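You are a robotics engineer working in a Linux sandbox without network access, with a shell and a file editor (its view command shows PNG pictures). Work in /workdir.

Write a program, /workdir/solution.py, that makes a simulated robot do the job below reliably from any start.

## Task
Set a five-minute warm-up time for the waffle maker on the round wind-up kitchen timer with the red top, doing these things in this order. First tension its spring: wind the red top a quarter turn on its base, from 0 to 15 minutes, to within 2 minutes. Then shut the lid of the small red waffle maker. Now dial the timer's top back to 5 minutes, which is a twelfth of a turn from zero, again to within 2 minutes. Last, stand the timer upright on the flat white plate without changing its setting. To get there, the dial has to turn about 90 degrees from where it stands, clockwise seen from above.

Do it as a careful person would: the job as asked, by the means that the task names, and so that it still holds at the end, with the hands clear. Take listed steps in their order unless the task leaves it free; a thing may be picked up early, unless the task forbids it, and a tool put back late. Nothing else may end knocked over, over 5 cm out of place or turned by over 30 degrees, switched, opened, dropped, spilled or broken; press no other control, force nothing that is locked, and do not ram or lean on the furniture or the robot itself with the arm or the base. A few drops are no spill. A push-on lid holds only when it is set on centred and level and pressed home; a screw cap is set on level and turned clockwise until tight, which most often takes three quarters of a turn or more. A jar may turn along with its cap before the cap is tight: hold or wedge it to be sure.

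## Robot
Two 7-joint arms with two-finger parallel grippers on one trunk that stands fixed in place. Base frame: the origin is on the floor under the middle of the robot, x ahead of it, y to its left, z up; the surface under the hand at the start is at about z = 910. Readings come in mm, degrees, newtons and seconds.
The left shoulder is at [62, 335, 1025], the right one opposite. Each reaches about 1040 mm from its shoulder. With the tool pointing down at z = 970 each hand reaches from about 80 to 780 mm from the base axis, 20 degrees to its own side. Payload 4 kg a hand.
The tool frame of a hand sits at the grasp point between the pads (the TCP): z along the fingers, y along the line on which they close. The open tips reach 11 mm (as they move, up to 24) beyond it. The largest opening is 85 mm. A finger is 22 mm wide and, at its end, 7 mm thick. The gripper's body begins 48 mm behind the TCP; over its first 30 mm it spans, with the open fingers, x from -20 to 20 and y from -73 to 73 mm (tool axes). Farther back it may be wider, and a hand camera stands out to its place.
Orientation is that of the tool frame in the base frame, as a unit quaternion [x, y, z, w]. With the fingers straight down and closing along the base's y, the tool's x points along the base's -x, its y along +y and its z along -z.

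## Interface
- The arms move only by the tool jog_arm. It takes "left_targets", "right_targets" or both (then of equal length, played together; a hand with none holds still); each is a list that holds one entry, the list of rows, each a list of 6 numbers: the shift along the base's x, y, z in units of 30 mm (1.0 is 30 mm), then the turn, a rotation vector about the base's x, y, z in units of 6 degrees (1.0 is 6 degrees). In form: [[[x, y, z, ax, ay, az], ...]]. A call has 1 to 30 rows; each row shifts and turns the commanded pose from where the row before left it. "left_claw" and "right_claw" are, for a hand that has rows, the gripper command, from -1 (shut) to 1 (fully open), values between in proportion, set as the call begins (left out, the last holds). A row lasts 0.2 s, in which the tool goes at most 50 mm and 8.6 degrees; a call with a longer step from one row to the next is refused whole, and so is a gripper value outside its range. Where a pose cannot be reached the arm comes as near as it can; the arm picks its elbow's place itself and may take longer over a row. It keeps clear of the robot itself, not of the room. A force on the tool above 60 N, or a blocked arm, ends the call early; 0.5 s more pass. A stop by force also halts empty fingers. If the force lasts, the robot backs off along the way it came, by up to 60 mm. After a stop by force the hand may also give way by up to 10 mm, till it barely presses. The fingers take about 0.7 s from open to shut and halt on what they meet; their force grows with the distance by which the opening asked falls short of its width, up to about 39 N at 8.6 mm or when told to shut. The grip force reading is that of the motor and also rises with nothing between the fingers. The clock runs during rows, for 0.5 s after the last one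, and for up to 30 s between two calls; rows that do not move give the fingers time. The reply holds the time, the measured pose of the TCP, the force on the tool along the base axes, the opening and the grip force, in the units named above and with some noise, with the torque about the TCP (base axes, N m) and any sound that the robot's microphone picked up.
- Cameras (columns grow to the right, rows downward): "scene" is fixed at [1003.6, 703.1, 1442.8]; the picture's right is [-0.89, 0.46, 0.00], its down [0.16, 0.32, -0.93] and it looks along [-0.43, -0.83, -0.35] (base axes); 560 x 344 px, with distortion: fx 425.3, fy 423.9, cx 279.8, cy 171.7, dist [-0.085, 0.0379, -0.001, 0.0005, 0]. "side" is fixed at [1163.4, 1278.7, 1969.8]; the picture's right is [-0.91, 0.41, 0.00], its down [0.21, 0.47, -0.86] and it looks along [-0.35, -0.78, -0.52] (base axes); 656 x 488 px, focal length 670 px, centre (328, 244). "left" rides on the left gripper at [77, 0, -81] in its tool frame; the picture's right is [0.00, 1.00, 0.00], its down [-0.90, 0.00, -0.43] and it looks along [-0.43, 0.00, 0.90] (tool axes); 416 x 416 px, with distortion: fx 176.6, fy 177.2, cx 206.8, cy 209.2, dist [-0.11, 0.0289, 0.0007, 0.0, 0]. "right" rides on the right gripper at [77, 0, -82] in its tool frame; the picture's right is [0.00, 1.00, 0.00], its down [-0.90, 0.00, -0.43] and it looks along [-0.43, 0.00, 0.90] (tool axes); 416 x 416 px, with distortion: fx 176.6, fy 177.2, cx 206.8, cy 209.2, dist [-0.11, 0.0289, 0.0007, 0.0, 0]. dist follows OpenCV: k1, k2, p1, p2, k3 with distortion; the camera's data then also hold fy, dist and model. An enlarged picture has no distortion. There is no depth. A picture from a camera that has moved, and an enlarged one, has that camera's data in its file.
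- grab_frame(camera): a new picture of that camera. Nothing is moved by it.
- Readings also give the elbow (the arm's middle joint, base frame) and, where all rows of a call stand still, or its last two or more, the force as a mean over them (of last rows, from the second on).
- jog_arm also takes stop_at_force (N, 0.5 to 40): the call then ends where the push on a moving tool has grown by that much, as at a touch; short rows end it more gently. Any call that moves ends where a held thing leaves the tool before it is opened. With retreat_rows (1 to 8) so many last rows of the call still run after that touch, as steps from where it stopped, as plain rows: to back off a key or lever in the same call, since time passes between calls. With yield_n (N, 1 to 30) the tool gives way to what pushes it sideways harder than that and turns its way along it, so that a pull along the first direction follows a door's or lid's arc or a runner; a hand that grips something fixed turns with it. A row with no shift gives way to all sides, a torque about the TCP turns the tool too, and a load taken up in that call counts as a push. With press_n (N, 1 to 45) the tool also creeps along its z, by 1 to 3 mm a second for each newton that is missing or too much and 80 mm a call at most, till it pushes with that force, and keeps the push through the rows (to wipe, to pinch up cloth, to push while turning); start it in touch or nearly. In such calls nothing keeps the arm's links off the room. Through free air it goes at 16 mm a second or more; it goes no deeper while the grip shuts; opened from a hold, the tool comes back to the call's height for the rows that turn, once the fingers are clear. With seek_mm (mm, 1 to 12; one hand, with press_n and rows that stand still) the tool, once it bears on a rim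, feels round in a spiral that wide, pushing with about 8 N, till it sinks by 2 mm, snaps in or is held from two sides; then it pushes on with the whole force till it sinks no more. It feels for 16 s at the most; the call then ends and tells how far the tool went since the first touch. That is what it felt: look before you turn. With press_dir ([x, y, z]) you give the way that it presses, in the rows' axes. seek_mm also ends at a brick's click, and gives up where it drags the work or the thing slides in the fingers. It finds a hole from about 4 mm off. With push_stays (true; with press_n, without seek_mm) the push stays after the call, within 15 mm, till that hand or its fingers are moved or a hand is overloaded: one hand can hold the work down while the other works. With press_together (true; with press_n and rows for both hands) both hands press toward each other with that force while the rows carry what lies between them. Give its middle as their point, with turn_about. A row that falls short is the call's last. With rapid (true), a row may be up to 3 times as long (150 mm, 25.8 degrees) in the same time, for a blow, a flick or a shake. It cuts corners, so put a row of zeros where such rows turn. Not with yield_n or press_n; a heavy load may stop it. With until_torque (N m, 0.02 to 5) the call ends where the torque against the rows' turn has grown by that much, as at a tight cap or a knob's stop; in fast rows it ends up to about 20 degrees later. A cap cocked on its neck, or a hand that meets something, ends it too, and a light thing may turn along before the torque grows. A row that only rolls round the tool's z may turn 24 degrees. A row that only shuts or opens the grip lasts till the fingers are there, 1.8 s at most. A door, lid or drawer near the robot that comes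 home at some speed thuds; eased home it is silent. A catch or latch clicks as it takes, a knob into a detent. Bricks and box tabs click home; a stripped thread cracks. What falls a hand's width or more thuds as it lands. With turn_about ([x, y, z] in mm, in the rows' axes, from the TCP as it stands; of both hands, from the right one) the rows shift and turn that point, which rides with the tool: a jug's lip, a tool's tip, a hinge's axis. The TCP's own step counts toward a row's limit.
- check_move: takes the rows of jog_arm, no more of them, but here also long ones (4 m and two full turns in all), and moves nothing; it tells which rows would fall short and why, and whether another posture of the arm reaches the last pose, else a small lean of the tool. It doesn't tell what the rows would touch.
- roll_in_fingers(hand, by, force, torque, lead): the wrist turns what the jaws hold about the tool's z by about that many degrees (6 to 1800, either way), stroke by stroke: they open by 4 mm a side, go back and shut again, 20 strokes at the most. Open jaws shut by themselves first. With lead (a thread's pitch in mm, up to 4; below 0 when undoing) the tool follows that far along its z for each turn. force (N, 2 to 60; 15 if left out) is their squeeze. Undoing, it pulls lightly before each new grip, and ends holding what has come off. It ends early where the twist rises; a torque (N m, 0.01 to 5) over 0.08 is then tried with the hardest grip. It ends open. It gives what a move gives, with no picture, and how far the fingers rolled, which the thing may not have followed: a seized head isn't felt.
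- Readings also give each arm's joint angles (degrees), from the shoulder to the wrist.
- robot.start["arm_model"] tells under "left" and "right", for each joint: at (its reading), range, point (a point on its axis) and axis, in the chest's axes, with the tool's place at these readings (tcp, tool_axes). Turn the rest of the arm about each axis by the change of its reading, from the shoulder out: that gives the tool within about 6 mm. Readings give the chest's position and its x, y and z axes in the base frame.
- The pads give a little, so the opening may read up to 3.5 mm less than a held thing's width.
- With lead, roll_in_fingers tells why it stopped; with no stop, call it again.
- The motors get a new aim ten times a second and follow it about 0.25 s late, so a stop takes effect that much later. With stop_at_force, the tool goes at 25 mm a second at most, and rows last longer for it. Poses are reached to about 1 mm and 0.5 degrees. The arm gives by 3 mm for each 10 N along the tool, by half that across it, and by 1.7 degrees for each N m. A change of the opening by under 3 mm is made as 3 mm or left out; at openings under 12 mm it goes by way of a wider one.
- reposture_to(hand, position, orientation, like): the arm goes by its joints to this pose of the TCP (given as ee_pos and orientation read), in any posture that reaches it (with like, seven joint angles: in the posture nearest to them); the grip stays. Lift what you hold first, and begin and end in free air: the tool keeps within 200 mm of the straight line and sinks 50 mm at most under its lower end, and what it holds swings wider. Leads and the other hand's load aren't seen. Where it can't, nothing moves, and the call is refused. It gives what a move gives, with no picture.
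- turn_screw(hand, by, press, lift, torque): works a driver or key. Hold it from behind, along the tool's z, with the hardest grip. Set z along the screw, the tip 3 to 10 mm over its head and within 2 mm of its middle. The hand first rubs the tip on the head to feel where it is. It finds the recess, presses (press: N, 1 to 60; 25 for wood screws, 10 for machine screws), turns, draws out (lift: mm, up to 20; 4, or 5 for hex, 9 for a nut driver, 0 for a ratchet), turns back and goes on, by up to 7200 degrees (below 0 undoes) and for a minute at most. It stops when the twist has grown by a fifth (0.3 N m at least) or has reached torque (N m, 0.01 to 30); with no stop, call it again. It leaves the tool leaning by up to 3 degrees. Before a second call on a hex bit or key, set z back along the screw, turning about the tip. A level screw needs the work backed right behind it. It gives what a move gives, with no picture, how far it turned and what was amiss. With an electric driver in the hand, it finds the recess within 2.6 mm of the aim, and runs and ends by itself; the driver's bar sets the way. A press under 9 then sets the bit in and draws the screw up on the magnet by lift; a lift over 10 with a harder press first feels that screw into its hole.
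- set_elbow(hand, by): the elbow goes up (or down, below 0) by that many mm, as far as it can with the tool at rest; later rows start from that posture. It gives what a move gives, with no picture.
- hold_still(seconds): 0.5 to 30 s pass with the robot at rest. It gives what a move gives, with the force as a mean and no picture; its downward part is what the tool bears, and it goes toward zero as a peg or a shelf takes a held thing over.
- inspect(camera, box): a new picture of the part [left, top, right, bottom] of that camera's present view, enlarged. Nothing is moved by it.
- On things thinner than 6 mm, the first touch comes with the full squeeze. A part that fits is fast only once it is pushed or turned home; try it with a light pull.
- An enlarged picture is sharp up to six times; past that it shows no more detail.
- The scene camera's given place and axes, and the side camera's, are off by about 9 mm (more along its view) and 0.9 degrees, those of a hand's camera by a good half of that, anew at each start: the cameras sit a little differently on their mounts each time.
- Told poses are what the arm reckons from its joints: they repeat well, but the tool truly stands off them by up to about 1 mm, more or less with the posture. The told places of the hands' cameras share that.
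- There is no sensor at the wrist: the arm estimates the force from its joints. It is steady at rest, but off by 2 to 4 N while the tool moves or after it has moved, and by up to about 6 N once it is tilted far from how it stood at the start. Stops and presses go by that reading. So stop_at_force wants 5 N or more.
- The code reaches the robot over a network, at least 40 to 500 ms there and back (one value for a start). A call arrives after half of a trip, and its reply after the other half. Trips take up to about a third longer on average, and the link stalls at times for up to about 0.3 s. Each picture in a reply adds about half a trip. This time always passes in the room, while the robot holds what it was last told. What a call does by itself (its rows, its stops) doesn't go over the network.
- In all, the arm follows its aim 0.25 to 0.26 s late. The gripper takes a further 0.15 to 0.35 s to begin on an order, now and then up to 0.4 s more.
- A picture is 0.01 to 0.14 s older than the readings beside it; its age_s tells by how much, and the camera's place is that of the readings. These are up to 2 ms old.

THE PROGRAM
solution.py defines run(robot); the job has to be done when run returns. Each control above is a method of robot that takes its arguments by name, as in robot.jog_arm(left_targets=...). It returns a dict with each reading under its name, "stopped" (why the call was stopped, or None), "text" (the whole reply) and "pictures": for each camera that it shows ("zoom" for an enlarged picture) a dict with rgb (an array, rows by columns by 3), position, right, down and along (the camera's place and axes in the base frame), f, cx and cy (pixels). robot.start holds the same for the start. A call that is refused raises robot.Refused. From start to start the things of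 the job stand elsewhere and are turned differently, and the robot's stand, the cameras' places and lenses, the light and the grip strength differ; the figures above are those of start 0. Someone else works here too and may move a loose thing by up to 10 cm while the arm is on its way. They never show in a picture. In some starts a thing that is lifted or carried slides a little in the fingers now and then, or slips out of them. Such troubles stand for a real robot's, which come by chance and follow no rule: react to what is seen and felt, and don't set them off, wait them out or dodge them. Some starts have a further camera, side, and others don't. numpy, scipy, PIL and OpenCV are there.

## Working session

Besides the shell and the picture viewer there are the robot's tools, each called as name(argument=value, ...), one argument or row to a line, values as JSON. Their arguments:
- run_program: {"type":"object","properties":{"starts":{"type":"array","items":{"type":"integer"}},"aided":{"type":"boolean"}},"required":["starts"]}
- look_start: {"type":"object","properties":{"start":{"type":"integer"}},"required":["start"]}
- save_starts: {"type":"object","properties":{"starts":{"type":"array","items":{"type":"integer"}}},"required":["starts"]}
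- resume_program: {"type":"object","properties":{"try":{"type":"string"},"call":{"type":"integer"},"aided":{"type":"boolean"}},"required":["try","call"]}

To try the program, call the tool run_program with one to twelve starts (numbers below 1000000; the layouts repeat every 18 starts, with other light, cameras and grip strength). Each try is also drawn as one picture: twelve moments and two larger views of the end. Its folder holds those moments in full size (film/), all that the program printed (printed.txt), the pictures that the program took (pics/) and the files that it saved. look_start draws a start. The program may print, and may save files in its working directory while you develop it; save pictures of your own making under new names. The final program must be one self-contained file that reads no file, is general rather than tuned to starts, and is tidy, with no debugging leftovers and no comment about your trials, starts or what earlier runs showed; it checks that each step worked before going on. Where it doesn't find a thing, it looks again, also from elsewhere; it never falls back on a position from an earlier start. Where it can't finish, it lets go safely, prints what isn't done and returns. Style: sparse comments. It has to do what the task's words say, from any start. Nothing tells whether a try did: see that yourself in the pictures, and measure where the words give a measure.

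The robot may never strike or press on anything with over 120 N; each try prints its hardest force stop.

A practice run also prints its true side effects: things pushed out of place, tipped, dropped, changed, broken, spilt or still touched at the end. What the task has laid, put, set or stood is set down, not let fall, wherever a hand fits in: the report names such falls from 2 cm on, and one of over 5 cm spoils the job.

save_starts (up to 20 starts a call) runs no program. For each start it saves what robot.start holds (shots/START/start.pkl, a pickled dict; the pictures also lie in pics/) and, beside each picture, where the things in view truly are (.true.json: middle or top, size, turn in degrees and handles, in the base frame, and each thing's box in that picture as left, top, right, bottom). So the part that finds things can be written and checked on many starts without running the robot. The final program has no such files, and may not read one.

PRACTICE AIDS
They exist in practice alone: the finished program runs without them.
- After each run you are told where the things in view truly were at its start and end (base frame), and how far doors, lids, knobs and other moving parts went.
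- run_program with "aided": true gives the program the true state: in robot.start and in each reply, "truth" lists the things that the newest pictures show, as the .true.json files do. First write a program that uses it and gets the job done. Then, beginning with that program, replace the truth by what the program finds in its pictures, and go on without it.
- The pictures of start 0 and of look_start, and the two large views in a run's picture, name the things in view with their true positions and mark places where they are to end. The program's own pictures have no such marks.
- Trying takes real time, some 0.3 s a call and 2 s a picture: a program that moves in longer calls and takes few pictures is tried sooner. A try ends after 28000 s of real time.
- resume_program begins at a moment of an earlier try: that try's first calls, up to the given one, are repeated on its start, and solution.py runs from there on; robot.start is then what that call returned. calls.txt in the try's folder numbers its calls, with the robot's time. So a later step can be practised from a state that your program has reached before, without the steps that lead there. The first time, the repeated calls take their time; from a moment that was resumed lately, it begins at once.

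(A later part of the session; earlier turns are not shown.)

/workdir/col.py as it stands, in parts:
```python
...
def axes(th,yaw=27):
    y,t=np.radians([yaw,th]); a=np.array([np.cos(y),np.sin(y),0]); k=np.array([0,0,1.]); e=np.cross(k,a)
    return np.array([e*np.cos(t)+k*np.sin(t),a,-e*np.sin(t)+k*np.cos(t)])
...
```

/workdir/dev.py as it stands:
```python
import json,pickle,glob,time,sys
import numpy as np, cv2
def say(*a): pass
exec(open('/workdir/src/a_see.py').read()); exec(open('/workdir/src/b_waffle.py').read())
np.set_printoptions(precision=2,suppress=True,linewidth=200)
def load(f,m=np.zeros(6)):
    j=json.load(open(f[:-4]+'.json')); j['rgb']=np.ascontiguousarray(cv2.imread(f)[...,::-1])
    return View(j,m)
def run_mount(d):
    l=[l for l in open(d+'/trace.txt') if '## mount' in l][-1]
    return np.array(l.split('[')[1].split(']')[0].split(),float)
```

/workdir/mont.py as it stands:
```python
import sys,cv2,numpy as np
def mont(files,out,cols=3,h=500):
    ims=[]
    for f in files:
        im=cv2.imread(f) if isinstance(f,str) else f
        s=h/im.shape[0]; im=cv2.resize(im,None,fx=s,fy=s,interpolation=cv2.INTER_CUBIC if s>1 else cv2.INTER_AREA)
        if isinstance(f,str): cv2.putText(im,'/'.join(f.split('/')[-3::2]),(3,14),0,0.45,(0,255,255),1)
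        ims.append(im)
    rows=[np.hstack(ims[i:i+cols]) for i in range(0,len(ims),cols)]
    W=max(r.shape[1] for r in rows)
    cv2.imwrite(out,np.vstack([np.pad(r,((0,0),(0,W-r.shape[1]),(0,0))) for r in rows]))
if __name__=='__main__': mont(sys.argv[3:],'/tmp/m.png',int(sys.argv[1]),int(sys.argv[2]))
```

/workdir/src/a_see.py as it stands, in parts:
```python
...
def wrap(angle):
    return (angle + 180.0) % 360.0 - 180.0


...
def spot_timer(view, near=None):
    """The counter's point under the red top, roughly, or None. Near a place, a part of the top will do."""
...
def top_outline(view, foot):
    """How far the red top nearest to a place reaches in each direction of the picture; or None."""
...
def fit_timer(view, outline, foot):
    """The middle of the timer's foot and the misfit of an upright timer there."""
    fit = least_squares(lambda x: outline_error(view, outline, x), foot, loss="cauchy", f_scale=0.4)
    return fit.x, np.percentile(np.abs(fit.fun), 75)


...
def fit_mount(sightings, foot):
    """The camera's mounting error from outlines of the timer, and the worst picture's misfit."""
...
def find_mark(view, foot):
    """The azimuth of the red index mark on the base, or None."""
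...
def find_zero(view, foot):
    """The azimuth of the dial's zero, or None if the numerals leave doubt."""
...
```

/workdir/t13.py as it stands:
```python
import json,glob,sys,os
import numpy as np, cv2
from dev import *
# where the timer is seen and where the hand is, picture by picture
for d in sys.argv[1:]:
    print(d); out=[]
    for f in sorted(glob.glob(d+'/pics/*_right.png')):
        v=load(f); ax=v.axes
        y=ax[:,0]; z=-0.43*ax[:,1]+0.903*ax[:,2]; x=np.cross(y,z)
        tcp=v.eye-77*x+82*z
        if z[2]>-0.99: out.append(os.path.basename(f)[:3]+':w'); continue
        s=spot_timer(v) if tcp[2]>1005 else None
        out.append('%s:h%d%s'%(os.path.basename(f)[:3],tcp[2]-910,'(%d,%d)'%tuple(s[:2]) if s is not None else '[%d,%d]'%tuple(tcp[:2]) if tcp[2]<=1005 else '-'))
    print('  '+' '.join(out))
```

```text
truly, at the end (base frame, mm): dial middle [306.0, 166.0, 964.0], turned to 29.6 degrees (shut 0.0, open 355.0); waffle maker lid middle [856.0, 10.0, 1002.0], turned to -0.0 degrees (shut 0.0, open 114.0); kitchen timer middle [306.0, 166.0, 933.0], turned 66.0 degrees; side plate middle [305.0, 166.0, 920.0], turned 116.0 degrees; cereal bowl middle [515.0, 227.0, 962.0], turned -90.0 degrees; teaspoon measure middle [545.0, -13.0, 935.0], turned 166.0 degrees; half teaspoon measure middle [570.0, 7.0, 933.0], turned 160.0 degrees; tablespoon measure middle [581.0, 35.0, 938.0], turned 173.0 degrees; cinnamon shaker flap middle [670.0, -35.0, 1073.0], turned to 88.0 degrees (shut 0.0, open 110.0); mixing beaker middle [685.0, 99.0, 1023.0], turned 84.0 degrees; amber sweetener bottle middle [599.0, -57.0, 976.0], turned -90.0 degrees; cinnamon shaker cap middle [670.0, -36.0, 1047.0], turned -124.0 degrees; cream cheese slice middle [699.0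, 97.0, 989.0]; cream cheese lump middle [684.0, 95.0, 958.0]; cinnamon shaker middle [670.0, -36.0, 990.0], turned -124.0 degrees; sweetener bottle cap middle [468.0, -165.0, 917.0], turned -90.0 degrees
truly, parts that move: dial turns from 0 (shut) to 355 (open) degrees: 0 at the start, 0 to 95 on the way, 29.6 at the end; waffle maker lid turns from 0 (shut) to 114 (open) degrees: 114 at the start, -0 to 114 on the way, -0 at the end; cinnamon shaker flap turns from 0 (shut) to 110 (open) degrees: 88 at the start, 88 to 88 on the way, 88 at the end; blender button slides from 0 (shut) to 3 (open) mm: -0 at the start, -0 to -0 on the way, -0 at the end; cutlery drawer slides from 0 (shut) to 360 (open) mm: 0 at the start, 0 to 0 on the way, 0 at the end; pepper mill button slides from 0 (shut) to 3 (open) mm: -0 at the start, -0 to -0 on the way, -0 at the end; salt mill button slides from 0 (shut) to 3 (open) mm: -0 at the start, -0 to -0 on the way, -0 at the end; waffle maker dial turns from 0 (shut) to 90 (open) degrees: 0 at the start, 0 to 0 on the way, 0 at the end
Done: the lid is shut and the timer stands on the plate at 5.0 minutes.

start 1307: the program ran to its end; ended at 204 s after 151 calls; force stops 0; side effects: none; picture: runs/018_start1307/film.png
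truly, at the start (base frame, mm): dial middle [322.0, -208.0, 958.0], turned to 0.0 degrees (shut 0.0, open 355.0); waffle maker lid middle [901.0, -135.0, 1036.0], turned to 114.0 degrees (shut 0.0, open 114.0); kitchen timer middle [322.0, -208.0, 927.0], turned 110.0 degrees; side plate middle [343.0, -65.0, 920.0], turned -94.0 degrees; cereal bowl middle [514.0, 177.0, 962.0], turned -90.0 degrees; sweetener bottle cap middle [468.0, -215.0, 917.0], turned -90.0 degrees; teaspoon measure middle [545.0, -63.0, 935.0], turned 166.0 degrees; half teaspoon measure middle [570.0, -43.0, 933.0], turned 160.0 degrees; blender button middle [525.0, -432.0, 969.0], slid to -0.0 (shut 0.0, open 3.0); tablespoon measure middle [581.0, -15.0, 938.0], turned 173.0 degrees; cinnamon shaker flap middle [670.0, -85.0, 1073.0], turned to 88.0 degrees (shut 0.0, open 110.0); mixing beaker middle [685.0, 49.0, 1023.0], turned 84.0 degrees; cinnamon shaker cap middle [670.0, -86.0, 1047.0], turned -124.0 degrees; amber sweetener bottle middle [599.0, -106.0, 976.0], turned -90.0 degrees; cream cheese slice middle [699.0, 48.0, 989.0]; cream cheese lump middle [684.0, 46.0, 958.0]
truly, at the end (base frame, mm): dial middle [343.0, -62.0, 964.0], turned to 31.0 degrees (shut 0.0, open 355.0); waffle maker lid middle [855.0, -40.0, 1002.0], turned to -0.0 degrees (shut 0.0, open 114.0); kitchen timer middle [343.0, -62.0, 933.0], turned 109.0 degrees; side plate middle [343.0, -65.0, 920.0], turned -94.0 degrees; cinnamon shaker flap middle [670.0, -85.0, 1073.0], turned to 88.0 degrees (shut 0.0, open 110.0); teaspoon measure middle [545.0, -63.0, 935.0], turned 166.0 degrees; amber sweetener bottle middle [599.0, -106.0, 976.0], turned -90.0 degrees; cinnamon shaker cap middle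 [670.0, -86.0, 1047.0], turned -124.0 degrees; half teaspoon measure middle [570.0, -43.0, 933.0], turned 160.0 degrees; tablespoon measure middle [581.0, -15.0, 938.0], turned 173.0 degrees; sweetener bottle cap middle [468.0, -215.0, 917.0], turned -90.0 degrees; cereal bowl middle [514.0, 177.0, 962.0], turned -90.0 degrees; cinnamon shaker middle [670.0, -86.0, 990.0], turned -124.0 degrees; mixing beaker middle [685.0, 49.0, 1023.0], turned 84.0 degrees; cream cheese slice middle [699.0, 48.0, 989.0]; cream cheese lump middle [684.0, 46.0, 958.0]
truly, parts that move: dial turns from 0 (shut) to 355 (open) degrees: 0 at the start, 0 to 94.6 on the way, 31 at the end; waffle maker lid turns from 0 (shut) to 114 (open) degrees: 114 at the start, -0 to 114 on the way, -0 at the end; blender button slides from 0 (shut) to 3 (open) mm: -0 at the start, -0 to -0 on the way, -0 at the end; cinnamon shaker flap turns from 0 (shut) to 110 (open) degrees: 88 at the start, 88 to 88 on the way, 88 at the end; cutlery drawer slides from 0 (shut) to 360 (open) mm: 0 at the start, 0 to 0 on the way, 0 at the end; pepper mill button slides from 0 (shut) to 3 (open) mm: -0 at the start, -0 to -0 on the way, -0 at the end; salt mill button slides from 0 (shut) to 3 (open) mm: -0 at the start, -0 to -0 on the way, -0 at the end; waffle maker dial turns from 0 (shut) to 90 (open) degrees: 0 at the start, 0 to 0 on the way, 0 at the end
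Done: the lid is shut and the timer stands on the plate at 5.2 minutes.

start 1308: the program ran to its end; ended at 246 s after 150 calls; force stops 0; side effects: none; picture: runs/018_start1308/film.png
truly, at the start (base frame, mm): dial middle [426.0, -231.0, 958.0], turned to 0.0 degrees (shut 0.0, open 355.0); waffle maker lid middle [951.0, -85.0, 1036.0], turned to 114.0 degrees (shut 0.0, open 114.0); kitchen timer middle [426.0, -231.0, 927.0], turned 103.0 degrees; side plate middle [355.0, 193.0, 920.0], turned 47.0 degrees; cereal bowl middle [565.0, 227.0, 962.0], turned -90.0 degrees; sweetener bottle cap middle [518.0, -165.0, 917.0], turned -90.0 degrees; blender button middle [575.0, -382.0, 969.0], slid to -0.0 (shut 0.0, open 3.0); teaspoon measure middle [595.0, -13.0, 935.0], turned 166.0 degrees; half teaspoon measure middle [620.0, 7.0, 933.0], turned 160.0 degrees; amber sweetener bottle middle [649.0, -57.0, 976.0], turned -90.0 degrees; tablespoon measure middle [631.0, 35.0, 938.0], turned 173.0 degrees; cinnamon shaker flap middle [720.0, -35.0, 1073.0], turned to 88.0 degrees (shut 0.0, open 110.0); stick blender middle [575.0, -491.0, 940.0], turned -90.0 degrees; cinnamon shaker cap middle [720.0, -36.0, 1047.0], turned -124.0 degrees; mixing beaker middle [735.0, 99.0, 1023.0], turned 84.0 degrees
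truly, at the end (base frame, mm): dial middle [356.0, 193.0, 964.0], turned to 30.2 degrees (shut 0.0, open 355.0); waffle maker lid middle [905.0, 10.0, 1002.0], turned to -0.0 degrees (shut 0.0, open 114.0); kitchen timer middle [356.0, 193.0, 933.0], turned 101.0 degrees; side plate middle [355.0, 193.0, 920.0], turned 47.0 degrees; cereal bowl middle [565.0, 227.0, 962.0], turned -90.0 degrees; tablespoon measure middle [631.0, 35.0, 938.0], turned 173.0 degrees; half teaspoon measure middle [620.0, 7.0, 933.0], turned 160.0 degrees; teaspoon measure middle [595.0, -13.0, 935.0], turned 166.0 degrees; mixing beaker middle [735.0, 99.0, 1023.0], turned 84.0 degrees; cream cheese lump middle [734.0, 95.0, 958.0]; cream cheese slice middle [749.0, 97.0, 989.0]; amber sweetener bottle middle [649.0, -57.0, 976.0], turned -90.0 degrees; cutlery drawer middle [446.0, 15.0, 758.0], slid to 0.0 (shut 0.0, open 360.0); cinnamon shaker flap middle [720.0, -35.0, 1073.0], turned to 88.0 degrees (shut 0.0, open 110.0); cinnamon shaker cap middle [720.0, -36.0, 1047.0], turned -124.0 degrees; cinnamon shaker middle [720.0, -36.0, 990.0], turned -124.0 degrees
truly, parts that move: dial turns from 0 (shut) to 355 (open) degrees: 0 at the start, 0 to 94.2 on the way, 30.2 at the end; waffle maker lid turns from 0 (shut) to 114 (open) degrees: 114 at the start, -0 to 114 on the way, -0 at the end; blender button slides from 0 (shut) to 3 (open) mm: -0 at the start, -0 to -0 on the way, -0 at the end; cinnamon shaker flap turns from 0 (shut) to 110 (open) degrees: 88 at the start, 88 to 88 on the way, 88 at the end; cutlery drawer slides from 0 (shut) to 360 (open) mm: 0 at the start, 0 to 0 on the way, 0 at the end; left gadget drawer slides from 0 (shut) to 360 (open) mm: 0 at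 the start, 0 to 0 on the way, 0 at the end; salt mill button slides from 0 (shut) to 3 (open) mm: -0 at the start, -0 to -0 on the way, -0 at the end; pepper mill button slides from 0 (shut) to 3 (open) mm: -0 at the start, -0 to -0 on the way, -0 at the end
Done: the lid is shut and the timer stands on the plate at 5.1 minutes.

start 1309: the program ran to its end; ended at 277 s after 166 calls; force stops 0; side effects: none; picture: runs/018_start1309/film.png
truly, at the start (base frame, mm): dial middle [369.0, -281.0, 958.0], turned to 0.0 degrees (shut 0.0, open 355.0); waffle maker lid middle [901.0, -35.0, 1036.0], turned to 114.0 degrees (shut 0.0, open 114.0); kitchen timer middle [369.0, -281.0, 927.0], turned -130.0 degrees; side plate middle [279.0, 100.0, 920.0], turned -39.0 degrees; sweetener bottle cap middle [468.0, -115.0, 917.0], turned -90.0 degrees; cereal bowl middle [515.0, 277.0, 962.0], turned -90.0 degrees; blender button middle [525.0, -332.0, 969.0], slid to -0.0 (shut 0.0, open 3.0); cinnamon shaker flap middle [670.0, 15.0, 1073.0], turned to 88.0 degrees (shut 0.0, open 110.0); teaspoon measure middle [545.0, 37.0, 935.0], turned 166.0 degrees; half teaspoon measure middle [570.0, 57.0, 933.0], turned 160.0 degrees; amber sweetener bottle middle [599.0, -7.0, 976.0], turned -90.0 degrees; cinnamon shaker cap middle [671.0, 14.0, 1047.0], turned -124.0 degrees; tablespoon measure middle [581.0, 85.0, 938.0], turned 173.0 degrees; stick blender middle [525.0, -441.0, 940.0], turned -90.0 degrees; mixing beaker middle [685.0, 149.0, 1023.0], turned 84.0 degrees; cinnamon shaker middle [671.0, 14.0, 990.0], turned -124.0 degrees
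truly, at the end (base frame, mm): dial middle [280.0, 101.0, 964.0], turned to 22.8 degrees (shut 0.0, open 355.0); waffle maker lid middle [856.0, 60.0, 1002.0], turned to -0.0 degrees (shut 0.0, open 114.0); kitchen timer middle [280.0, 101.0, 933.0], turned -133.0 degrees; side plate middle [279.0, 100.0, 920.0], turned -39.0 degrees; cereal bowl middle [515.0, 277.0, 962.0], turned -90.0 degrees; teaspoon measure middle [545.0, 37.0, 935.0], turned 166.0 degrees; half teaspoon measure middle [570.0, 57.0, 933.0], turned 160.0 degrees; sweetener bottle cap middle [468.0, -115.0, 917.0], turned -90.0 degrees; tablespoon measure middle [581.0, 85.0, 938.0], turned 173.0 degrees
truly, parts that move: dial turns from 0 (shut) to 355 (open) degrees: 0 at the start, 0 to 94.5 on the way, 22.8 at the end; waffle maker lid turns from 0 (shut) to 114 (open) degrees: 114 at the start, -0 to 114 on the way, -0 at the end; blender button slides from 0 (shut) to 3 (open) mm: -0 at the start, -0 to -0 on the way, -0 at the end; cinnamon shaker flap turns from 0 (shut) to 110 (open) degrees: 88 at the start, 88 to 88 on the way, 88 at the end; salt mill button slides from 0 (shut) to 3 (open) mm: -0 at the start, -0 to -0 on the way, -0 at the end; pepper mill button slides from 0 (shut) to 3 (open) mm: -0 at the start, -0 to -0 on the way, -0 at the end; cutlery drawer slides from 0 (shut) to 360 (open) mm: 0 at the start, 0 to 0 on the way, 0 at the end; waffle maker dial turns from 0 (shut) to 90 (open) degrees: 0 at the start, 0 to 0 on the way, 0 at the end
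Done: the lid is shut and the timer stands on the plate at 3.8 minutes.

start 50014: the program ran to its end; ended at 225 s after 152 calls; force stops 0; side effects: none; picture: runs/018_start50014/film.png
truly, at the start (base frame, mm): dial middle [415.0, -26.0, 958.0], turned to 0.0 degrees (shut 0.0, open 355.0); waffle maker lid middle [901.0, -85.0, 1036.0], turned to 114.0 degrees (shut 0.0, open 114.0); kitchen timer middle [415.0, -26.0, 927.0], turned 67.0 degrees; side plate middle [305.0, 166.0, 920.0], turned 116.0 degrees; cereal bowl middle [514.0, 227.0, 962.0], turned -90.0 degrees; sweetener bottle cap middle [468.0, -165.0, 917.0], turned -90.0 degrees; cinnamon shaker flap middle [670.0, -35.0, 1073.0], turned to 88.0 degrees (shut 0.0, open 110.0); amber sweetener bottle middle [599.0, -56.0, 976.0], turned -90.0 degrees; teaspoon measure middle [545.0, -13.0, 935.0], turned 166.0 degrees; cinnamon shaker cap middle [670.0, -36.0, 1047.0], turned -124.0 degrees; half teaspoon measure middle [570.0, 7.0, 933.0], turned 160.0 degrees; tablespoon measure middle [581.0, 35.0, 938.0], turned 173.0 degrees; cinnamon shaker middle [670.0, -36.0, 990.0], turned -124.0 degrees; mixing beaker middle [685.0, 99.0, 1023.0], turned 84.0 degrees; blender button middle [525.0, -382.0, 969.0], slid to -0.0 (shut 0.0, open 3.0); cream cheese slice middle [699.0, 98.0, 989.0]
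truly, at the end (base frame, mm): dial middle [305.0, 165.0, 964.0], turned to 30.4 degrees (shut 0.0, open 355.0); waffle maker lid middle [855.0, 10.0, 1002.0], turned to -0.0 degrees (shut 0.0, open 114.0); kitchen timer middle [305.0, 165.0, 933.0], turned 65.0 degrees; side plate middle [305.0, 166.0, 920.0], turned 116.0 degrees; cereal bowl middle [514.0, 227.0, 962.0], turned -90.0 degrees; teaspoon measure middle [545.0, -13.0, 935.0], turned 166.0 degrees; half teaspoon measure middle [570.0, 7.0, 933.0], turned 160.0 degrees; tablespoon measure middle [581.0, 35.0, 938.0], turned 173.0 degrees; cinnamon shaker flap middle [670.0, -35.0, 1073.0], turned to 88.0 degrees (shut 0.0, open 110.0); mixing beaker middle [685.0, 99.0, 1023.0], turned 84.0 degrees; amber sweetener bottle middle [599.0, -56.0, 976.0], turned -90.0 degrees; cinnamon shaker cap middle [670.0, -36.0, 1047.0], turned -124.0 degrees; cream cheese slice middle [699.0, 98.0, 989.0]; cream cheese lump middle [684.0, 96.0, 958.0]; cinnamon shaker middle [670.0, -36.0, 990.0], turned -124.0 degrees; sweetener bottle cap middle [468.0, -165.0, 917.0], turned -90.0 degrees
truly, parts that move: dial turns from 0 (shut) to 355 (open) degrees: 0 at the start, 0 to 93.5 on the way, 30.4 at the end; waffle maker lid turns from 0 (shut) to 114 (open) degrees: 114 at the start, -0 to 114 on the way, -0 at the end; cinnamon shaker flap turns from 0 (shut) to 110 (open) degrees: 88 at the start, 88 to 88 on the way, 88 at the end; blender button slides from 0 (shut) to 3 (open) mm: -0 at the start, -0 to -0 on the way, -0 at the end; cutlery drawer slides from 0 (shut) to 360 (open) mm: 0 at the start, 0 to 0 on the way, 0 at the end; pepper mill button slides from 0 (shut) to 3 (open) mm: -0 at the start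, -0 to -0 on the way, -0 at the end; salt mill button slides from 0 (shut) to 3 (open) mm: -0 at the start, -0 to -0 on the way, -0 at the end; waffle maker dial turns from 0 (shut) to 90 (open) degrees: 0 at the start, 0 to 0 on the way, 0 at the end
Done: the lid is shut and the timer stands on the plate at 5.1 minutes.

start 50032: the program ran to its end; ended at 255 s after 151 calls; force stops 0; side effects: none; picture: runs/018_start50032/film.png
truly, at the start (base frame, mm): dial middle [415.0, -26.0, 958.0], turned to 0.0 degrees (shut 0.0, open 355.0); waffle maker lid middle [901.0, -85.0, 1036.0], turned to 114.0 degrees (shut 0.0, open 114.0); kitchen timer middle [415.0, -26.0, 927.0], turned 67.0 degrees; side plate middle [305.0, 166.0, 920.0], turned 116.0 degrees; cereal bowl middle [515.0, 227.0, 962.0], turned -90.0 degrees; sweetener bottle cap middle [468.0, -165.0, 917.0], turned -90.0 degrees; amber sweetener bottle middle [599.0, -57.0, 976.0], turned -90.0 degrees; blender button middle [525.0, -382.0, 969.0], slid to -0.0 (shut 0.0, open 3.0); cinnamon shaker flap middle [670.0, -35.0, 1073.0], turned to 88.0 degrees (shut 0.0, open 110.0); teaspoon measure middle [545.0, -13.0, 935.0], turned 166.0 degrees; cinnamon shaker cap middle [670.0, -36.0, 1047.0], turned -124.0 degrees; half teaspoon measure middle [570.0, 7.0, 933.0], turned 160.0 degrees; tablespoon measure middle [581.0, 35.0, 938.0], turned 173.0 degrees; mixing beaker middle [685.0, 99.0, 1023.0], turned 84.0 degrees; stick blender middle [525.0, -491.0, 940.0], turned -90.0 degrees; berry cup middle [653.0, -205.0, 938.0], turned -90.0 degrees
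truly, at the end (base frame, mm): dial middle [306.0, 167.0, 964.0], turned to 29.8 degrees (shut 0.0, open 355.0); waffle maker lid middle [856.0, 10.0, 1002.0], turned to -0.0 degrees (shut 0.0, open 114.0); kitchen timer middle [306.0, 167.0, 933.0], turned 65.0 degrees; side plate middle [305.0, 166.0, 920.0], turned 116.0 degrees; cereal bowl middle [515.0, 227.0, 962.0], turned -90.0 degrees; teaspoon measure middle [545.0, -13.0, 935.0], turned 166.0 degrees; half teaspoon measure middle [570.0, 7.0, 933.0], turned 160.0 degrees; tablespoon measure middle [581.0, 35.0, 938.0], turned 173.0 degrees; cinnamon shaker flap middle [670.0, -35.0, 1073.0], turned to 88.0 degrees (shut 0.0, open 110.0); mixing beaker middle [685.0, 99.0, 1023.0], turned 84.0 degrees; amber sweetener bottle middle [599.0, -57.0, 976.0], turned -90.0 degrees; cinnamon shaker cap middle [670.0, -36.0, 1047.0], turned -124.0 degrees; cream cheese slice middle [699.0, 97.0, 989.0]; cream cheese lump middle [684.0, 95.0, 958.0]; cinnamon shaker middle [670.0, -36.0, 990.0], turned -124.0 degrees; sweetener bottle cap middle [468.0, -165.0, 917.0], turned -90.0 degrees
truly, parts that move: dial turns from 0 (shut) to 355 (open) degrees: 0 at the start, 0 to 94.2 on the way, 29.8 at the end; waffle maker lid turns from 0 (shut) to 114 (open) degrees: 114 at the start, -0 to 114 on the way, -0 at the end; blender button slides from 0 (shut) to 3 (open) mm: -0 at the start, -0 to -0 on the way, -0 at the end; cinnamon shaker flap turns from 0 (shut) to 110 (open) degrees: 88 at the start, 88 to 88 on the way, 88 at the end; cutlery drawer slides from 0 (shut) to 360 (open) mm: 0 at the start, 0 to 0 on the way, 0 at the end; pepper mill button slides from 0 (shut) to 3 (open) mm: -0 at the start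, -0 to -0 on the way, -0 at the end; salt mill button slides from 0 (shut) to 3 (open) mm: -0 at the start, -0 to -0 on the way, -0 at the end; waffle maker dial turns from 0 (shut) to 90 (open) degrees: 0 at the start, 0 to 0 on the way, 0 at the end
Done: the lid is shut and the timer stands on the plate at 5.0 minutes.

start 77777: the program ran to its end; ended at 269 s after 152 calls; force stops 0; side effects: none; picture: runs/018_start77777/film.png
truly, at the start (base frame, mm): dial middle [319.0, -240.0, 958.0], turned to 0.0 degrees (shut 0.0, open 355.0); waffle maker lid middle [901.0, -85.0, 1036.0], turned to 114.0 degrees (shut 0.0, open 114.0); kitchen timer middle [319.0, -240.0, 927.0], turned 179.0 degrees; side plate middle [271.0, 206.0, 920.0], turned 78.0 degrees; cereal bowl middle [515.0, 227.0, 962.0], turned -90.0 degrees; sweetener bottle cap middle [468.0, -165.0, 917.0], turned -90.0 degrees; teaspoon measure middle [545.0, -13.0, 935.0], turned 166.0 degrees; cinnamon shaker flap middle [670.0, -35.0, 1073.0], turned to 88.0 degrees (shut 0.0, open 110.0); half teaspoon measure middle [570.0, 7.0, 933.0], turned 160.0 degrees; tablespoon measure middle [581.0, 35.0, 938.0], turned 173.0 degrees; cinnamon shaker cap middle [670.0, -36.0, 1047.0], turned -124.0 degrees; amber sweetener bottle middle [599.0, -57.0, 976.0], turned -90.0 degrees; blender button middle [525.0, -382.0, 969.0], slid to -0.0 (shut 0.0, open 3.0); mixing beaker middle [685.0, 99.0, 1023.0], turned 84.0 degrees; cream cheese slice middle [699.0, 97.0, 989.0]; cinnamon shaker middle [670.0, -36.0, 990.0], turned -124.0 degrees
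truly, at the end (base frame, mm): dial middle [272.0, 207.0, 964.0], turned to 28.7 degrees (shut 0.0, open 355.0); waffle maker lid middle [856.0, 9.0, 1002.0], turned to -0.0 degrees (shut 0.0, open 114.0); kitchen timer middle [272.0, 207.0, 933.0], turned 178.0 degrees; side plate middle [271.0, 206.0, 920.0], turned 78.0 degrees; cereal bowl middle [515.0, 227.0, 962.0], turned -90.0 degrees; teaspoon measure middle [545.0, -13.0, 935.0], turned 166.0 degrees; tablespoon measure middle [581.0, 35.0, 938.0], turned 173.0 degrees; half teaspoon measure middle [570.0, 7.0, 933.0], turned 160.0 degrees; cutlery drawer middle [396.0, 15.0, 758.0], slid to 0.0 (shut 0.0, open 360.0)
truly, parts that move: dial turns from 0 (shut) to 355 (open) degrees: 0 at the start, 0 to 94 on the way, 28.7 at the end; waffle maker lid turns from 0 (shut) to 114 (open) degrees: 114 at the start, -0 to 114 on the way, -0 at the end; cinnamon shaker flap turns from 0 (shut) to 110 (open) degrees: 88 at the start, 88 to 88 on the way, 88 at the end; blender button slides from 0 (shut) to 3 (open) mm: -0 at the start, -0 to -0 on the way, -0 at the end; cutlery drawer slides from 0 (shut) to 360 (open) mm: 0 at the start, 0 to 0 on the way, 0 at the end; pepper mill button slides from 0 (shut) to 3 (open) mm: -0 at the start, -0 to -0 on the way, -0 at the end; salt mill button slides from 0 (shut) to 3 (open) mm: -0 at the start, -0 to -0 on the way, -0 at the end; waffle maker dial turns from 0 (shut) to 90 (open) degrees: 0 at the start, 0 to 0 on the way, 0 at the end
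Done: the lid is shut and the timer stands on the plate at 4.9 minutes.

start 90001: the program ran to its end; ended at 199 s after 150 calls; force stops 0; side effects: none; picture: runs/018_start90001/film.png
truly, at the start (base frame, mm): dial middle [278.0, -292.0, 958.0], turned to 0.0 degrees (shut 0.0, open 355.0); waffle maker lid middle [901.0, -85.0, 1036.0], turned to 114.0 degrees (shut 0.0, open 114.0); kitchen timer middle [278.0, -292.0, 927.0], turned 112.0 degrees; side plate middle [294.0, 204.0, 920.0], turned -115.0 degrees; cereal bowl middle [515.0, 227.0, 962.0], turned -90.0 degrees; sweetener bottle cap middle [468.0, -165.0, 917.0], turned -90.0 degrees; cinnamon shaker flap middle [670.0, -35.0, 1073.0], turned to 88.0 degrees (shut 0.0, open 110.0); teaspoon measure middle [545.0, -13.0, 935.0], turned 166.0 degrees; half teaspoon measure middle [570.0, 7.0, 933.0], turned 160.0 degrees; tablespoon measure middle [581.0, 35.0, 938.0], turned 173.0 degrees; blender button middle [525.0, -382.0, 969.0], slid to -0.0 (shut 0.0, open 3.0); cinnamon shaker cap middle [670.0, -36.0, 1047.0], turned -124.0 degrees; amber sweetener bottle middle [599.0, -57.0, 976.0], turned -90.0 degrees; mixing beaker middle [685.0, 99.0, 1023.0], turned 84.0 degrees; cream cheese slice middle [699.0, 97.0, 989.0]; cinnamon shaker middle [670.0, -36.0, 990.0], turned -124.0 degrees
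truly, at the end (base frame, mm): dial middle [298.0, 206.0, 964.0], turned to 31.5 degrees (shut 0.0, open 355.0); waffle maker lid middle [855.0, 9.0, 1002.0], turned to -0.0 degrees (shut 0.0, open 114.0); kitchen timer middle [298.0, 206.0, 933.0], turned 114.0 degrees; side plate middle [294.0, 204.0, 920.0], turned -115.0 degrees; cereal bowl middle [515.0, 227.0, 962.0], turned -90.0 degrees; tablespoon measure middle [581.0, 35.0, 938.0], turned 173.0 degrees; half teaspoon measure middle [570.0, 7.0, 933.0], turned 160.0 degrees; teaspoon measure middle [545.0, -13.0, 935.0], turned 166.0 degrees; mixing beaker middle [685.0, 99.0, 1023.0], turned 84.0 degrees; cream cheese lump middle [684.0, 95.0, 958.0]; cream cheese slice middle [699.0, 97.0, 989.0]; amber sweetener bottle middle [599.0, -57.0, 976.0], turned -90.0 degrees; cutlery drawer middle [396.0, 15.0, 758.0], slid to 0.0 (shut 0.0, open 360.0); cinnamon shaker flap middle [670.0, -35.0, 1073.0], turned to 88.0 degrees (shut 0.0, open 110.0); cinnamon shaker cap middle [670.0, -36.0, 1047.0], turned -124.0 degrees; cinnamon shaker middle [670.0, -36.0, 990.0], turned -124.0 degrees
truly, parts that move: dial turns from 0 (shut) to 355 (open) degrees: 0 at the start, 0 to 94.7 on the way, 31.5 at the end; waffle maker lid turns from 0 (shut) to 114 (open) degrees: 114 at the start, -0 to 114 on the way, -0 at the end; cinnamon shaker flap turns from 0 (shut) to 110 (open) degrees: 88 at the start, 88 to 88 on the way, 88 at the end; blender button slides from 0 (shut) to 3 (open) mm: -0 at the start, -0 to -0 on the way, -0 at the end; cutlery drawer slides from 0 (shut) to 360 (open) mm: 0 at the start, 0 to 0 on the way, 0 at the end; left gadget drawer slides from 0 (shut) to 360 (open) mm: 0 at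 the start, 0 to 0 on the way, 0 at the end; salt mill button slides from 0 (shut) to 3 (open) mm: -0 at the start, -0 to -0 on the way, -0 at the end; pepper mill button slides from 0 (shut) to 3 (open) mm: -0 at the start, -0 to -0 on the way, -0 at the end
Done: the lid is shut and the timer stands on the plate at 5.3 minutes.

start 424242: the program ran to its end; ended at 209 s after 164 calls; force stops 0; side effects: none; picture: runs/018_start424242/film.png
truly, at the start (base frame, mm): dial middle [344.0, -145.0, 958.0], turned to 0.0 degrees (shut 0.0, open 355.0); waffle maker lid middle [951.0, -85.0, 1036.0], turned to 114.0 degrees (shut 0.0, open 114.0); kitchen timer middle [344.0, -145.0, 927.0], turned 117.0 degrees; side plate middle [347.0, 2.0, 920.0], turned -89.0 degrees; cereal bowl middle [564.0, 227.0, 962.0], turned -90.0 degrees; sweetener bottle cap middle [518.0, -165.0, 917.0], turned -90.0 degrees; blender button middle [575.0, -382.0, 969.0], slid to -0.0 (shut 0.0, open 3.0); teaspoon measure middle [595.0, -13.0, 935.0], turned 166.0 degrees; half teaspoon measure middle [620.0, 7.0, 933.0], turned 160.0 degrees; tablespoon measure middle [631.0, 35.0, 938.0], turned 173.0 degrees; cinnamon shaker flap middle [720.0, -35.0, 1073.0], turned to 88.0 degrees (shut 0.0, open 110.0); amber sweetener bottle middle [649.0, -56.0, 976.0], turned -90.0 degrees; cinnamon shaker cap middle [720.0, -36.0, 1047.0], turned -124.0 degrees; stick blender middle [575.0, -491.0, 940.0], turned -90.0 degrees; mixing beaker middle [735.0, 99.0, 1023.0], turned 84.0 degrees
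truly, at the end (base frame, mm): dial middle [347.0, 1.0, 964.0], turned to 29.4 degrees (shut 0.0, open 355.0); waffle maker lid middle [906.0, 10.0, 1002.0], turned to -0.0 degrees (shut 0.0, open 114.0); kitchen timer middle [347.0, 1.0, 933.0], turned 121.0 degrees; side plate middle [347.0, 2.0, 920.0], turned -89.0 degrees; teaspoon measure middle [595.0, -13.0, 935.0], turned 166.0 degrees; cereal bowl middle [564.0, 227.0, 962.0], turned -90.0 degrees; half teaspoon measure middle [620.0, 7.0, 933.0], turned 160.0 degrees; amber sweetener bottle middle [649.0, -56.0, 976.0], turned -90.0 degrees; cinnamon shaker flap middle [720.0, -35.0, 1073.0], turned to 88.0 degrees (shut 0.0, open 110.0); sweetener bottle cap middle [518.0, -165.0, 917.0], turned -90.0 degrees; tablespoon measure middle [631.0, 35.0, 938.0], turned 173.0 degrees; cinnamon shaker cap middle [720.0, -36.0, 1047.0], turned -124.0 degrees; cinnamon shaker middle [720.0, -36.0, 990.0], turned -124.0 degrees; mixing beaker middle [735.0, 99.0, 1023.0], turned 84.0 degrees; cream cheese slice middle [749.0, 98.0, 989.0]; cream cheese lump middle [734.0, 96.0, 958.0]
truly, parts that move: dial turns from 0 (shut) to 355 (open) degrees: 0 at the start, 0 to 95.1 on the way, 29.4 at the end; waffle maker lid turns from 0 (shut) to 114 (open) degrees: 114 at the start, -0 to 114 on the way, -0 at the end; blender button slides from 0 (shut) to 3 (open) mm: -0 at the start, -0 to -0 on the way, -0 at the end; cinnamon shaker flap turns from 0 (shut) to 110 (open) degrees: 88 at the start, 88 to 88 on the way, 88 at the end; cutlery drawer slides from 0 (shut) to 360 (open) mm: 0 at the start, 0 to 0 on the way, 0 at the end; left gadget drawer slides from 0 (shut) to 360 (open) mm: 0 at the start,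 0 to 0 on the way, 0 at the end; pepper mill button slides from 0 (shut) to 3 (open) mm: -0 at the start, -0 to -0 on the way, -0 at the end; salt mill button slides from 0 (shut) to 3 (open) mm: -0 at the start, -0 to -0 on the way, -0 at the end
Done: the lid is shut and the timer stands on the plate at 4.9 minutes.
```

```bash
cd /workdir; python t13.py runs/018_start{1303,1304,1305,1309,424242}; cat > t14.py <<'E'
import sys,os
from dev import *
for d in sys.argv[1:]:
    times={int(l.split()[0]):float(l.split()[1]) for l in open(d+'/calls.txt')}
    zs=sorted(glob.glob(d+'/pics/*_zoom.png')); P=[]
    for z in zs:
        n=int(os.path.basename(z)[:3]); w=f'{d}/pics/{n-1:03d}_right.png'
        if os.path.exists(w): P.append((n,w,z))
    S=[]
    for n,w,z in P[:4]:
        foot=spot_timer(load(w)); v=load(z); S.append((v,top_outline(v,foot)))
    m,mis=fit_mount(S,foot); print(d,mis)
    for n,w,z in P:
        W=load(w,m)
        if W.axes[2,2]>-0.85: continue
        s=spot_timer(W)
        if s is None: continue
        v=load(z,m); o=top_outline(v,s)
        if o is None: continue
        f,e=fit_timer(v,o,s); mk=find_mark(v,f); ze=find_zero(v,f)
        print('  ',n,f,'%.2f'%e,'mark',mk and round(mk),'zero',ze and round(ze), 'min', mk is not None and ze is not None and round(wrap(mk-ze)/6,1))
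E
python t14.py runs/018_start1309; sed -n '95,170p' runs/018_start1309/calls.txt | awk '{printf "%s:%s:%s ", $1,$2,substr($4,1,4)}'
```

```text
runs/018_start1303
  000:h312(436,-250) 003:h312(436,-250) 007:h133(438,-248) 012:h134(440,-252) 019:h133(436,-254) 024:h218(440,-252) 030:h133(436,-248) 035:h105(440,-250) 042:h56[437,-250] 053:h133(436,-248) 059:w 063:w 067:w 071:w 078:w 102:w 107:w 113:h238- 116:h238(440,-250) 120:h133(436,-248) 125:h103(438,-252) 130:h56[436,-250] 140:h132(436,-248) 144:h102(440,-252) 150:h41[437,-249] 155:h77[364,-25] 160:h83[326,99] 164:h53[326,98] 171:h148(326,98) 175:h148(326,98) 180:h140(330,98)
runs/018_start1304
  000:h312(282,-184) 003:h312(282,-184) 007:h133(276,-176) 012:h133(286,-178) 017:h133(280,-186) 022:h218(282,-178) 026:h133(286,-182) 031:h102(282,-176) 037:h55[280,-179] 047:h133(286,-180) 053:w 057:w 060:w 065:w 072:w 096:w 100:w 106:h238(288,-168) 110:h238(286,-174) 113:h133(286,-180) 118:h103(286,-178) 123:h56[281,-177] 133:h133(288,-180) 137:h102(286,-174) 142:h41[282,-176] 153:h148(318,-66) 157:h148(322,-70) 162:h239(322,-62) 165:h238(320,-68) 168:h132(322,-72) 173:h103(320,-68) 178:h41[317,-69] 184:h77[318,-60] 188:h77[360,63] 193:h48[360,63] 199:h148(358,66) 204:h149(362,66) 208:h139(364,64)
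runs/018_start1305
  000:h312(340,-372) 003:h312(340,-374) 008:h134(340,-374) 013:h133(344,-378) 018:h133(338,-380) 023:h218(340,-378) 028:h132(338,-382) 034:h103(300,-430) 038:h103(298,-432) 044:h56[295,-433] 054:h133(296,-438) 060:w 064:w 068:w 072:w 079:w 103:w 108:w 114:h238- 117:h238(302,-428) 122:h132(294,-438) 127:h103(298,-436) 132:h56[295,-433] 142:h133(294,-438) 146:h102(298,-434) 152:h41[296,-434] 158:h77[288,67] 162:h77[284,198] 167:h48[284,198] 174:h148(284,198) 179:h148(284,198) 183:h139(284,198)
runs/018_start1309
  000:h312(368,-278) 003:h312(368,-278) 007:h134(372,-280) 012:h133(368,-286) 017:h133(364,-280) 022:h218(368,-284) 027:h133(372,-280) 032:h104(370,-286) 038:h55[367,-281] 049:h133(372,-278) 055:w 059:w 063:w 067:w 074:w 097:w 102:w 108:h238- 112:h239(370,-288) 115:h134(372,-278) 120:h103(366,-284) 127:h56[368,-281] 134:h112(290,-228) 138:h111(292,-230) 144:h56[294,-226] 153:h132(298,-224) 158:h104(294,-230) 163:h41[295,-227] 169:h77[284,-30] 173:h77[279,100] 178:h48[279,100] 184:h149(276,94) 189:h148(274,98) 194:h139(288,100)
runs/018_start424242
  000:h311(346,-148) 003:h311(346,-148) 007:h133(344,-142) 012:h133(348,-144) 017:h133(344,-148) 022:h218(342,-144) 026:h134(346,-142) 031:h103(344,-144) 037:h56[344,-143] 047:h132(346,-142) 053:w 057:w 061:w 065:w 071:w 096:w 100:w 106:h238(344,-136) 110:h238(344,-142) 113:h134(346,-142) 118:h103(346,-142) 123:h56[345,-143] 130:h112(378,-222) 134:h111(382,-226) 140:h56[381,-227] 149:h134(384,-226) 154:h102(382,-226) 159:h41[382,-227] 165:h77[367,-126] 169:h77[348,2] 174:h47[348,2] 181:h148(346,2) 185:h147(346,4) 189:h139(346,2)
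runs/018_start1309 0.10018769540535147
   8 [ 367.92 -281.56  909.96] 0.07 mark 140 zero 140 min 0.1
   13 [ 367.87 -281.54  909.88] 0.13 mark None zero 140 min False
   18 [ 367.95 -281.42  910.03] 0.08 mark None zero 140 min False
   23 [ 367.88 -281.49  909.56] 0.12 mark None zero None min False
   28 [ 367.89 -281.56  909.89] 0.09 mark 140 zero 140 min -0.0
   33 [ 368.12 -281.37  909.77] 0.11 mark None zero 140 min False
   50 [ 368.51 -281.17  909.97] 0.09 mark 139 zero 45 min 15.6
   116 [ 368.35 -281.21  909.94] 0.08 mark 139 zero 56 min 13.8
   121 [ 368.78 -281.26  909.94] 0.11 mark None zero 56 min False
   139 [ 295.27 -226.99  909.71] 0.10 mark None zero 60 min False
   154 [ 295.29 -226.91  909.74] 0.10 mark 140 zero 109 min 5.2
   159 [ 295.46 -226.74  909.83] 0.15 mark None zero 109 min False
   185 [279.56 100.57 915.67] 0.13 mark None zero 112 min False
   190 [279.51 100.53 915.94] 0.12 mark None zero 113 min False
   195 [279.78 100.73 915.82] 0.10 mark 137 zero 114 min 3.8
95:173.9:jog_ 96:175.2:hold 97:175.4:grab 98:175.8:insp 99:178.2:jog_ 100:179.1:jog_ 101:181.1:jog_ 102:182.3:hold 103:182.6:grab 104:184.3:jog_ 105:185.7:jog_ 106:187.2:jog_ 107:188.3:jog_ 108:189.6:hold 109:189.8:grab 110:190.9:jog_ 111:192.5:jog_ 112:193.8:hold 113:194.1:grab 114:194.5:insp 115:196.1:jog_ 116:198.1:jog_ 117:199.4:hold 118:199.7:grab 119:202.0:jog_ 120:205.9:jog_ 121:208.3:jog_ 122:209.7:jog_ 123:211.3:jog_ 124:215.2:jog_ 125:216.5:hold 126:216.7:grab 127:217.1:insp 128:221.7:jog_ 129:222.9:hold 130:223.2:grab 131:223.7:insp 132:225.3:jog_ 133:227.9:jog_ 134:229.1:hold 135:229.4:grab 136:231.7:jog_ 137:233.2:jog_ 138:235.6:jog_ 139:236.9:hold 140:237.2:grab 141:238.3:jog_ 142:241.2:jog_ 143:242.5:hold 144:242.7:grab 145:244.8:jog_ 146:248.7:jog_ 147:249.9:hold 148:250.2:grab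 149:252.5:jog_ 150:254.0:jog_ 151:255.5:jog_ 152:257.0:jog_ 153:258.3:hold 154:258.6:grab 155:259.0:insp 156:261.5:jog_ 157:262.8:hold 158:263.0:grab 159:263.5:insp 160:269.0:jog_ 161:272.2:repo 162:273.5:hold 163:273.7:grab 164:274.1:insp 165:275.9:jog_ 166:277.2:jog_ 
```

```bash
cd /workdir; python mont.py 4 400 runs/018_start1304/pics/{142,153,178,208}_right.png runs/018_start1309/pics/{120,127,134}_right.png runs/017_start213/pics/047_right.png; sed -n '128,140p' runs/018_start1304/calls.txt; python t13.py runs/018_start{1306,1307,1308,50014,50032,77777,90001} runs/017_start2{08,14,16,17,18,19,21,22} | awk '/^runs/{print;next}{s="";for(i=1;i<=NF;i++) if($i~/\[/) s=s" "$i; print s}' | paste - -
```

```text
128 174.6 s hold_still
129 174.7 s grab_frame
130 174.8 s inspect
131 177.0 s jog_arm
132 178.1 s hold_still
133 178.1 s grab_frame
134 178.3 s inspect
135 180.7 s jog_arm
136 181.7 s hold_still
137 181.8 s grab_frame
138 184.3 s jog_arm
139 185.4 s hold_still
140 185.4 s grab_frame
runs/018_start1306	 040:h57[415,-26] 127:h57[416,-27] 147:h41[416,-27] 153:h77[370,52] 157:h77[307,164] 162:h48[307,165]
runs/018_start1307	 038:h57[323,-206] 124:h56[324,-206] 143:h41[325,-205] 149:h77[327,-191] 153:h77[343,-60] 158:h48[343,-61]
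runs/018_start1308	 038:h57[425,-231] 126:h56[426,-230] 147:h41[426,-231] 153:h77[377,65] 157:h78[354,193] 162:h48[354,192]
runs/018_start50014	 039:h56[416,-25] 128:h56[417,-23] 148:h41[419,-23] 154:h77[373,54] 158:h77[306,165] 163:h48[306,165]
runs/018_start50032	 041:h56[415,-24] 130:h57[415,-22] 150:h42[416,-22] 156:h77[370,54] 160:h77[306,166] 165:h48[305,167]
runs/018_start77777	 041:h56[317,-241] 129:h56[319,-241] 150:h42[318,-241] 156:h76[285,76] 160:h76[271,204] 165:h48[271,205]
runs/018_start90001	 037:h56[277,-293] 124:h56[278,-293] 143:h42[278,-294] 149:h77[292,75] 154:h78[297,205] 158:h49[297,205]
runs/017_start208	 038:h56[414,-27] 125:h57[415,-28] 145:h41[416,-28] 150:h77[370,52] 155:h78[305,164] 159:h47[306,165]
runs/017_start214	 038:h56[262,-132] 127:h57[262,-132] 147:h41[262,-131] 153:h76[270,-31] 157:h77[281,97] 162:h53[281,98]
runs/017_start216	 039:h55[343,-146] 128:h56[344,-146] 149:h41[344,-146] 155:h76[344,-128] 159:h77[347,1] 164:h48[347,1]
runs/017_start217	 037:h55[276,-290] 123:h56[276,-290] 142:h41[276,-289] 148:h78[288,74] 153:h77[293,203] 157:h48[293,203]
runs/017_start218	 038:h57[343,-234] 124:h57[343,-235] 144:h41[343,-235] 150:h77[307,54] 154:h77[292,183] 159:h48[292,183]
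runs/017_start219	 040:h57[422,-305] 127:h56[422,-305] 147:h42[422,-305] 152:h77[378,-107] 157:h78[348,19] 161:h48[348,20]
runs/017_start221	 037:h57[391,-252] 123:h57[391,-254] 143:h42[391,-255] 148:h77[381,-169] 153:h78[366,-40] 157:h49[367,-40]
runs/017_start222	 039:h57[354,-401] 125:h56[354,-402] 145:h41[355,-401] 150:h76[325,-272] 155:h77[294,-145] 159:h47[294,-145]
```

View /tmp/m.png

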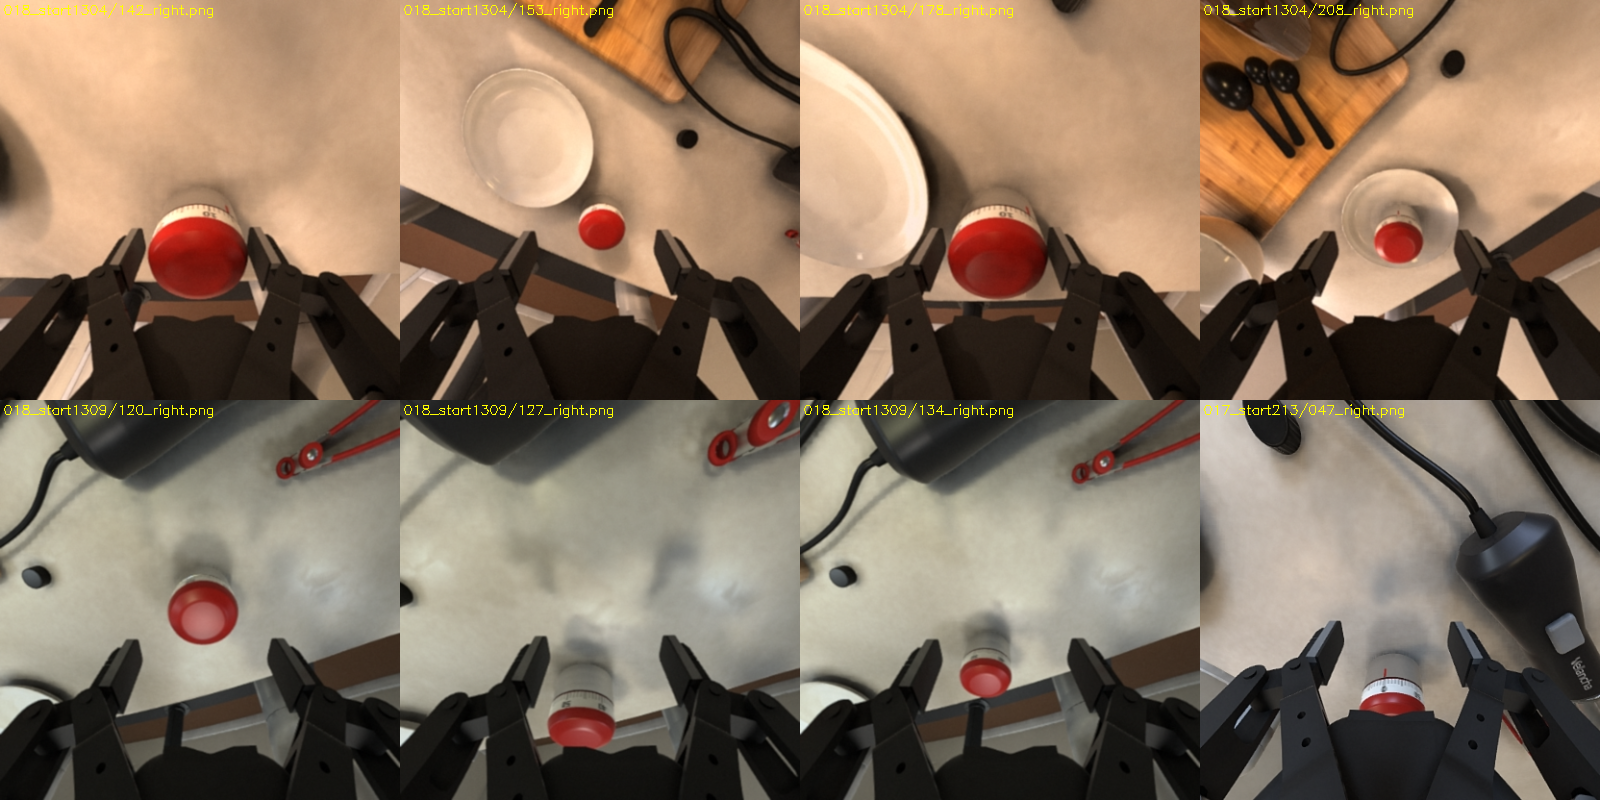

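```bash
cd /workdir; cmp solution.py runs/018_start424242/solution.py && cmp solution.py runs/017_start208/solution.py && echo same; grep -n "#" solution.py | grep -v -- "-----"; grep -n "open(\|truth\|pickle\|say(\|trace(\|print(" solution.py; awk 'length>120' solution.py | wc -l
```

```text
same
14:TIMER_TOP = ((31.0, 49.6), (30.5, 52.4), (28.3, 57.2), (19.0, 62.0))  # red part: radius, height
115:        orange = g - b > 0.4 * (r - g)  # wood in warm light
216:BAND = np.arange(49.4, 36.0, -0.2)  # heights of the printed band's rows
310:# Its state is the hinge's middle (x, y, z), the hinge's azimuth and the lid's opening angle.
311:# Parts are convex and given as (out from the hinge, along it, up from the shut lid's plane).
538:DIAL_GRIP = 58.0  # the pads hold the top alone
539:BODY_GRIP = 43.0  # the pads hold top and base together
541:DIP_RANGE = (40.0, 120.0)  # keeps hand and camera off the counter
543:RUN_DOWN = 0.9  # minutes; the timer ticks while the robot works
545:# The lid's tab rides between the fingers: one pushes it, the other then bears it down.
546:# Lid angle, finger opening, tool swing from the hinge, dip and roll, lower fingertip in the lid's frame.
556:LID_STOPS = (45, 41, 37, 33, 29, 26, 23, 20, 17, 14, 11, 8, -1)  # the fingers open a little at each
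570:        self.hold = BODY_GRIP  # the TCP's height over the foot of the held timer
219:def dial_print():
241:DIAL_PRINT = dial_print()
895:            print(f"Stopped because {why}. Not done: " + "; ".join(name for name, _ in steps[i:]) + ".")
898:        print(f"Done: the lid is shut and the timer stands on the plate at {job.minutes:.1f} minutes.")
0
```

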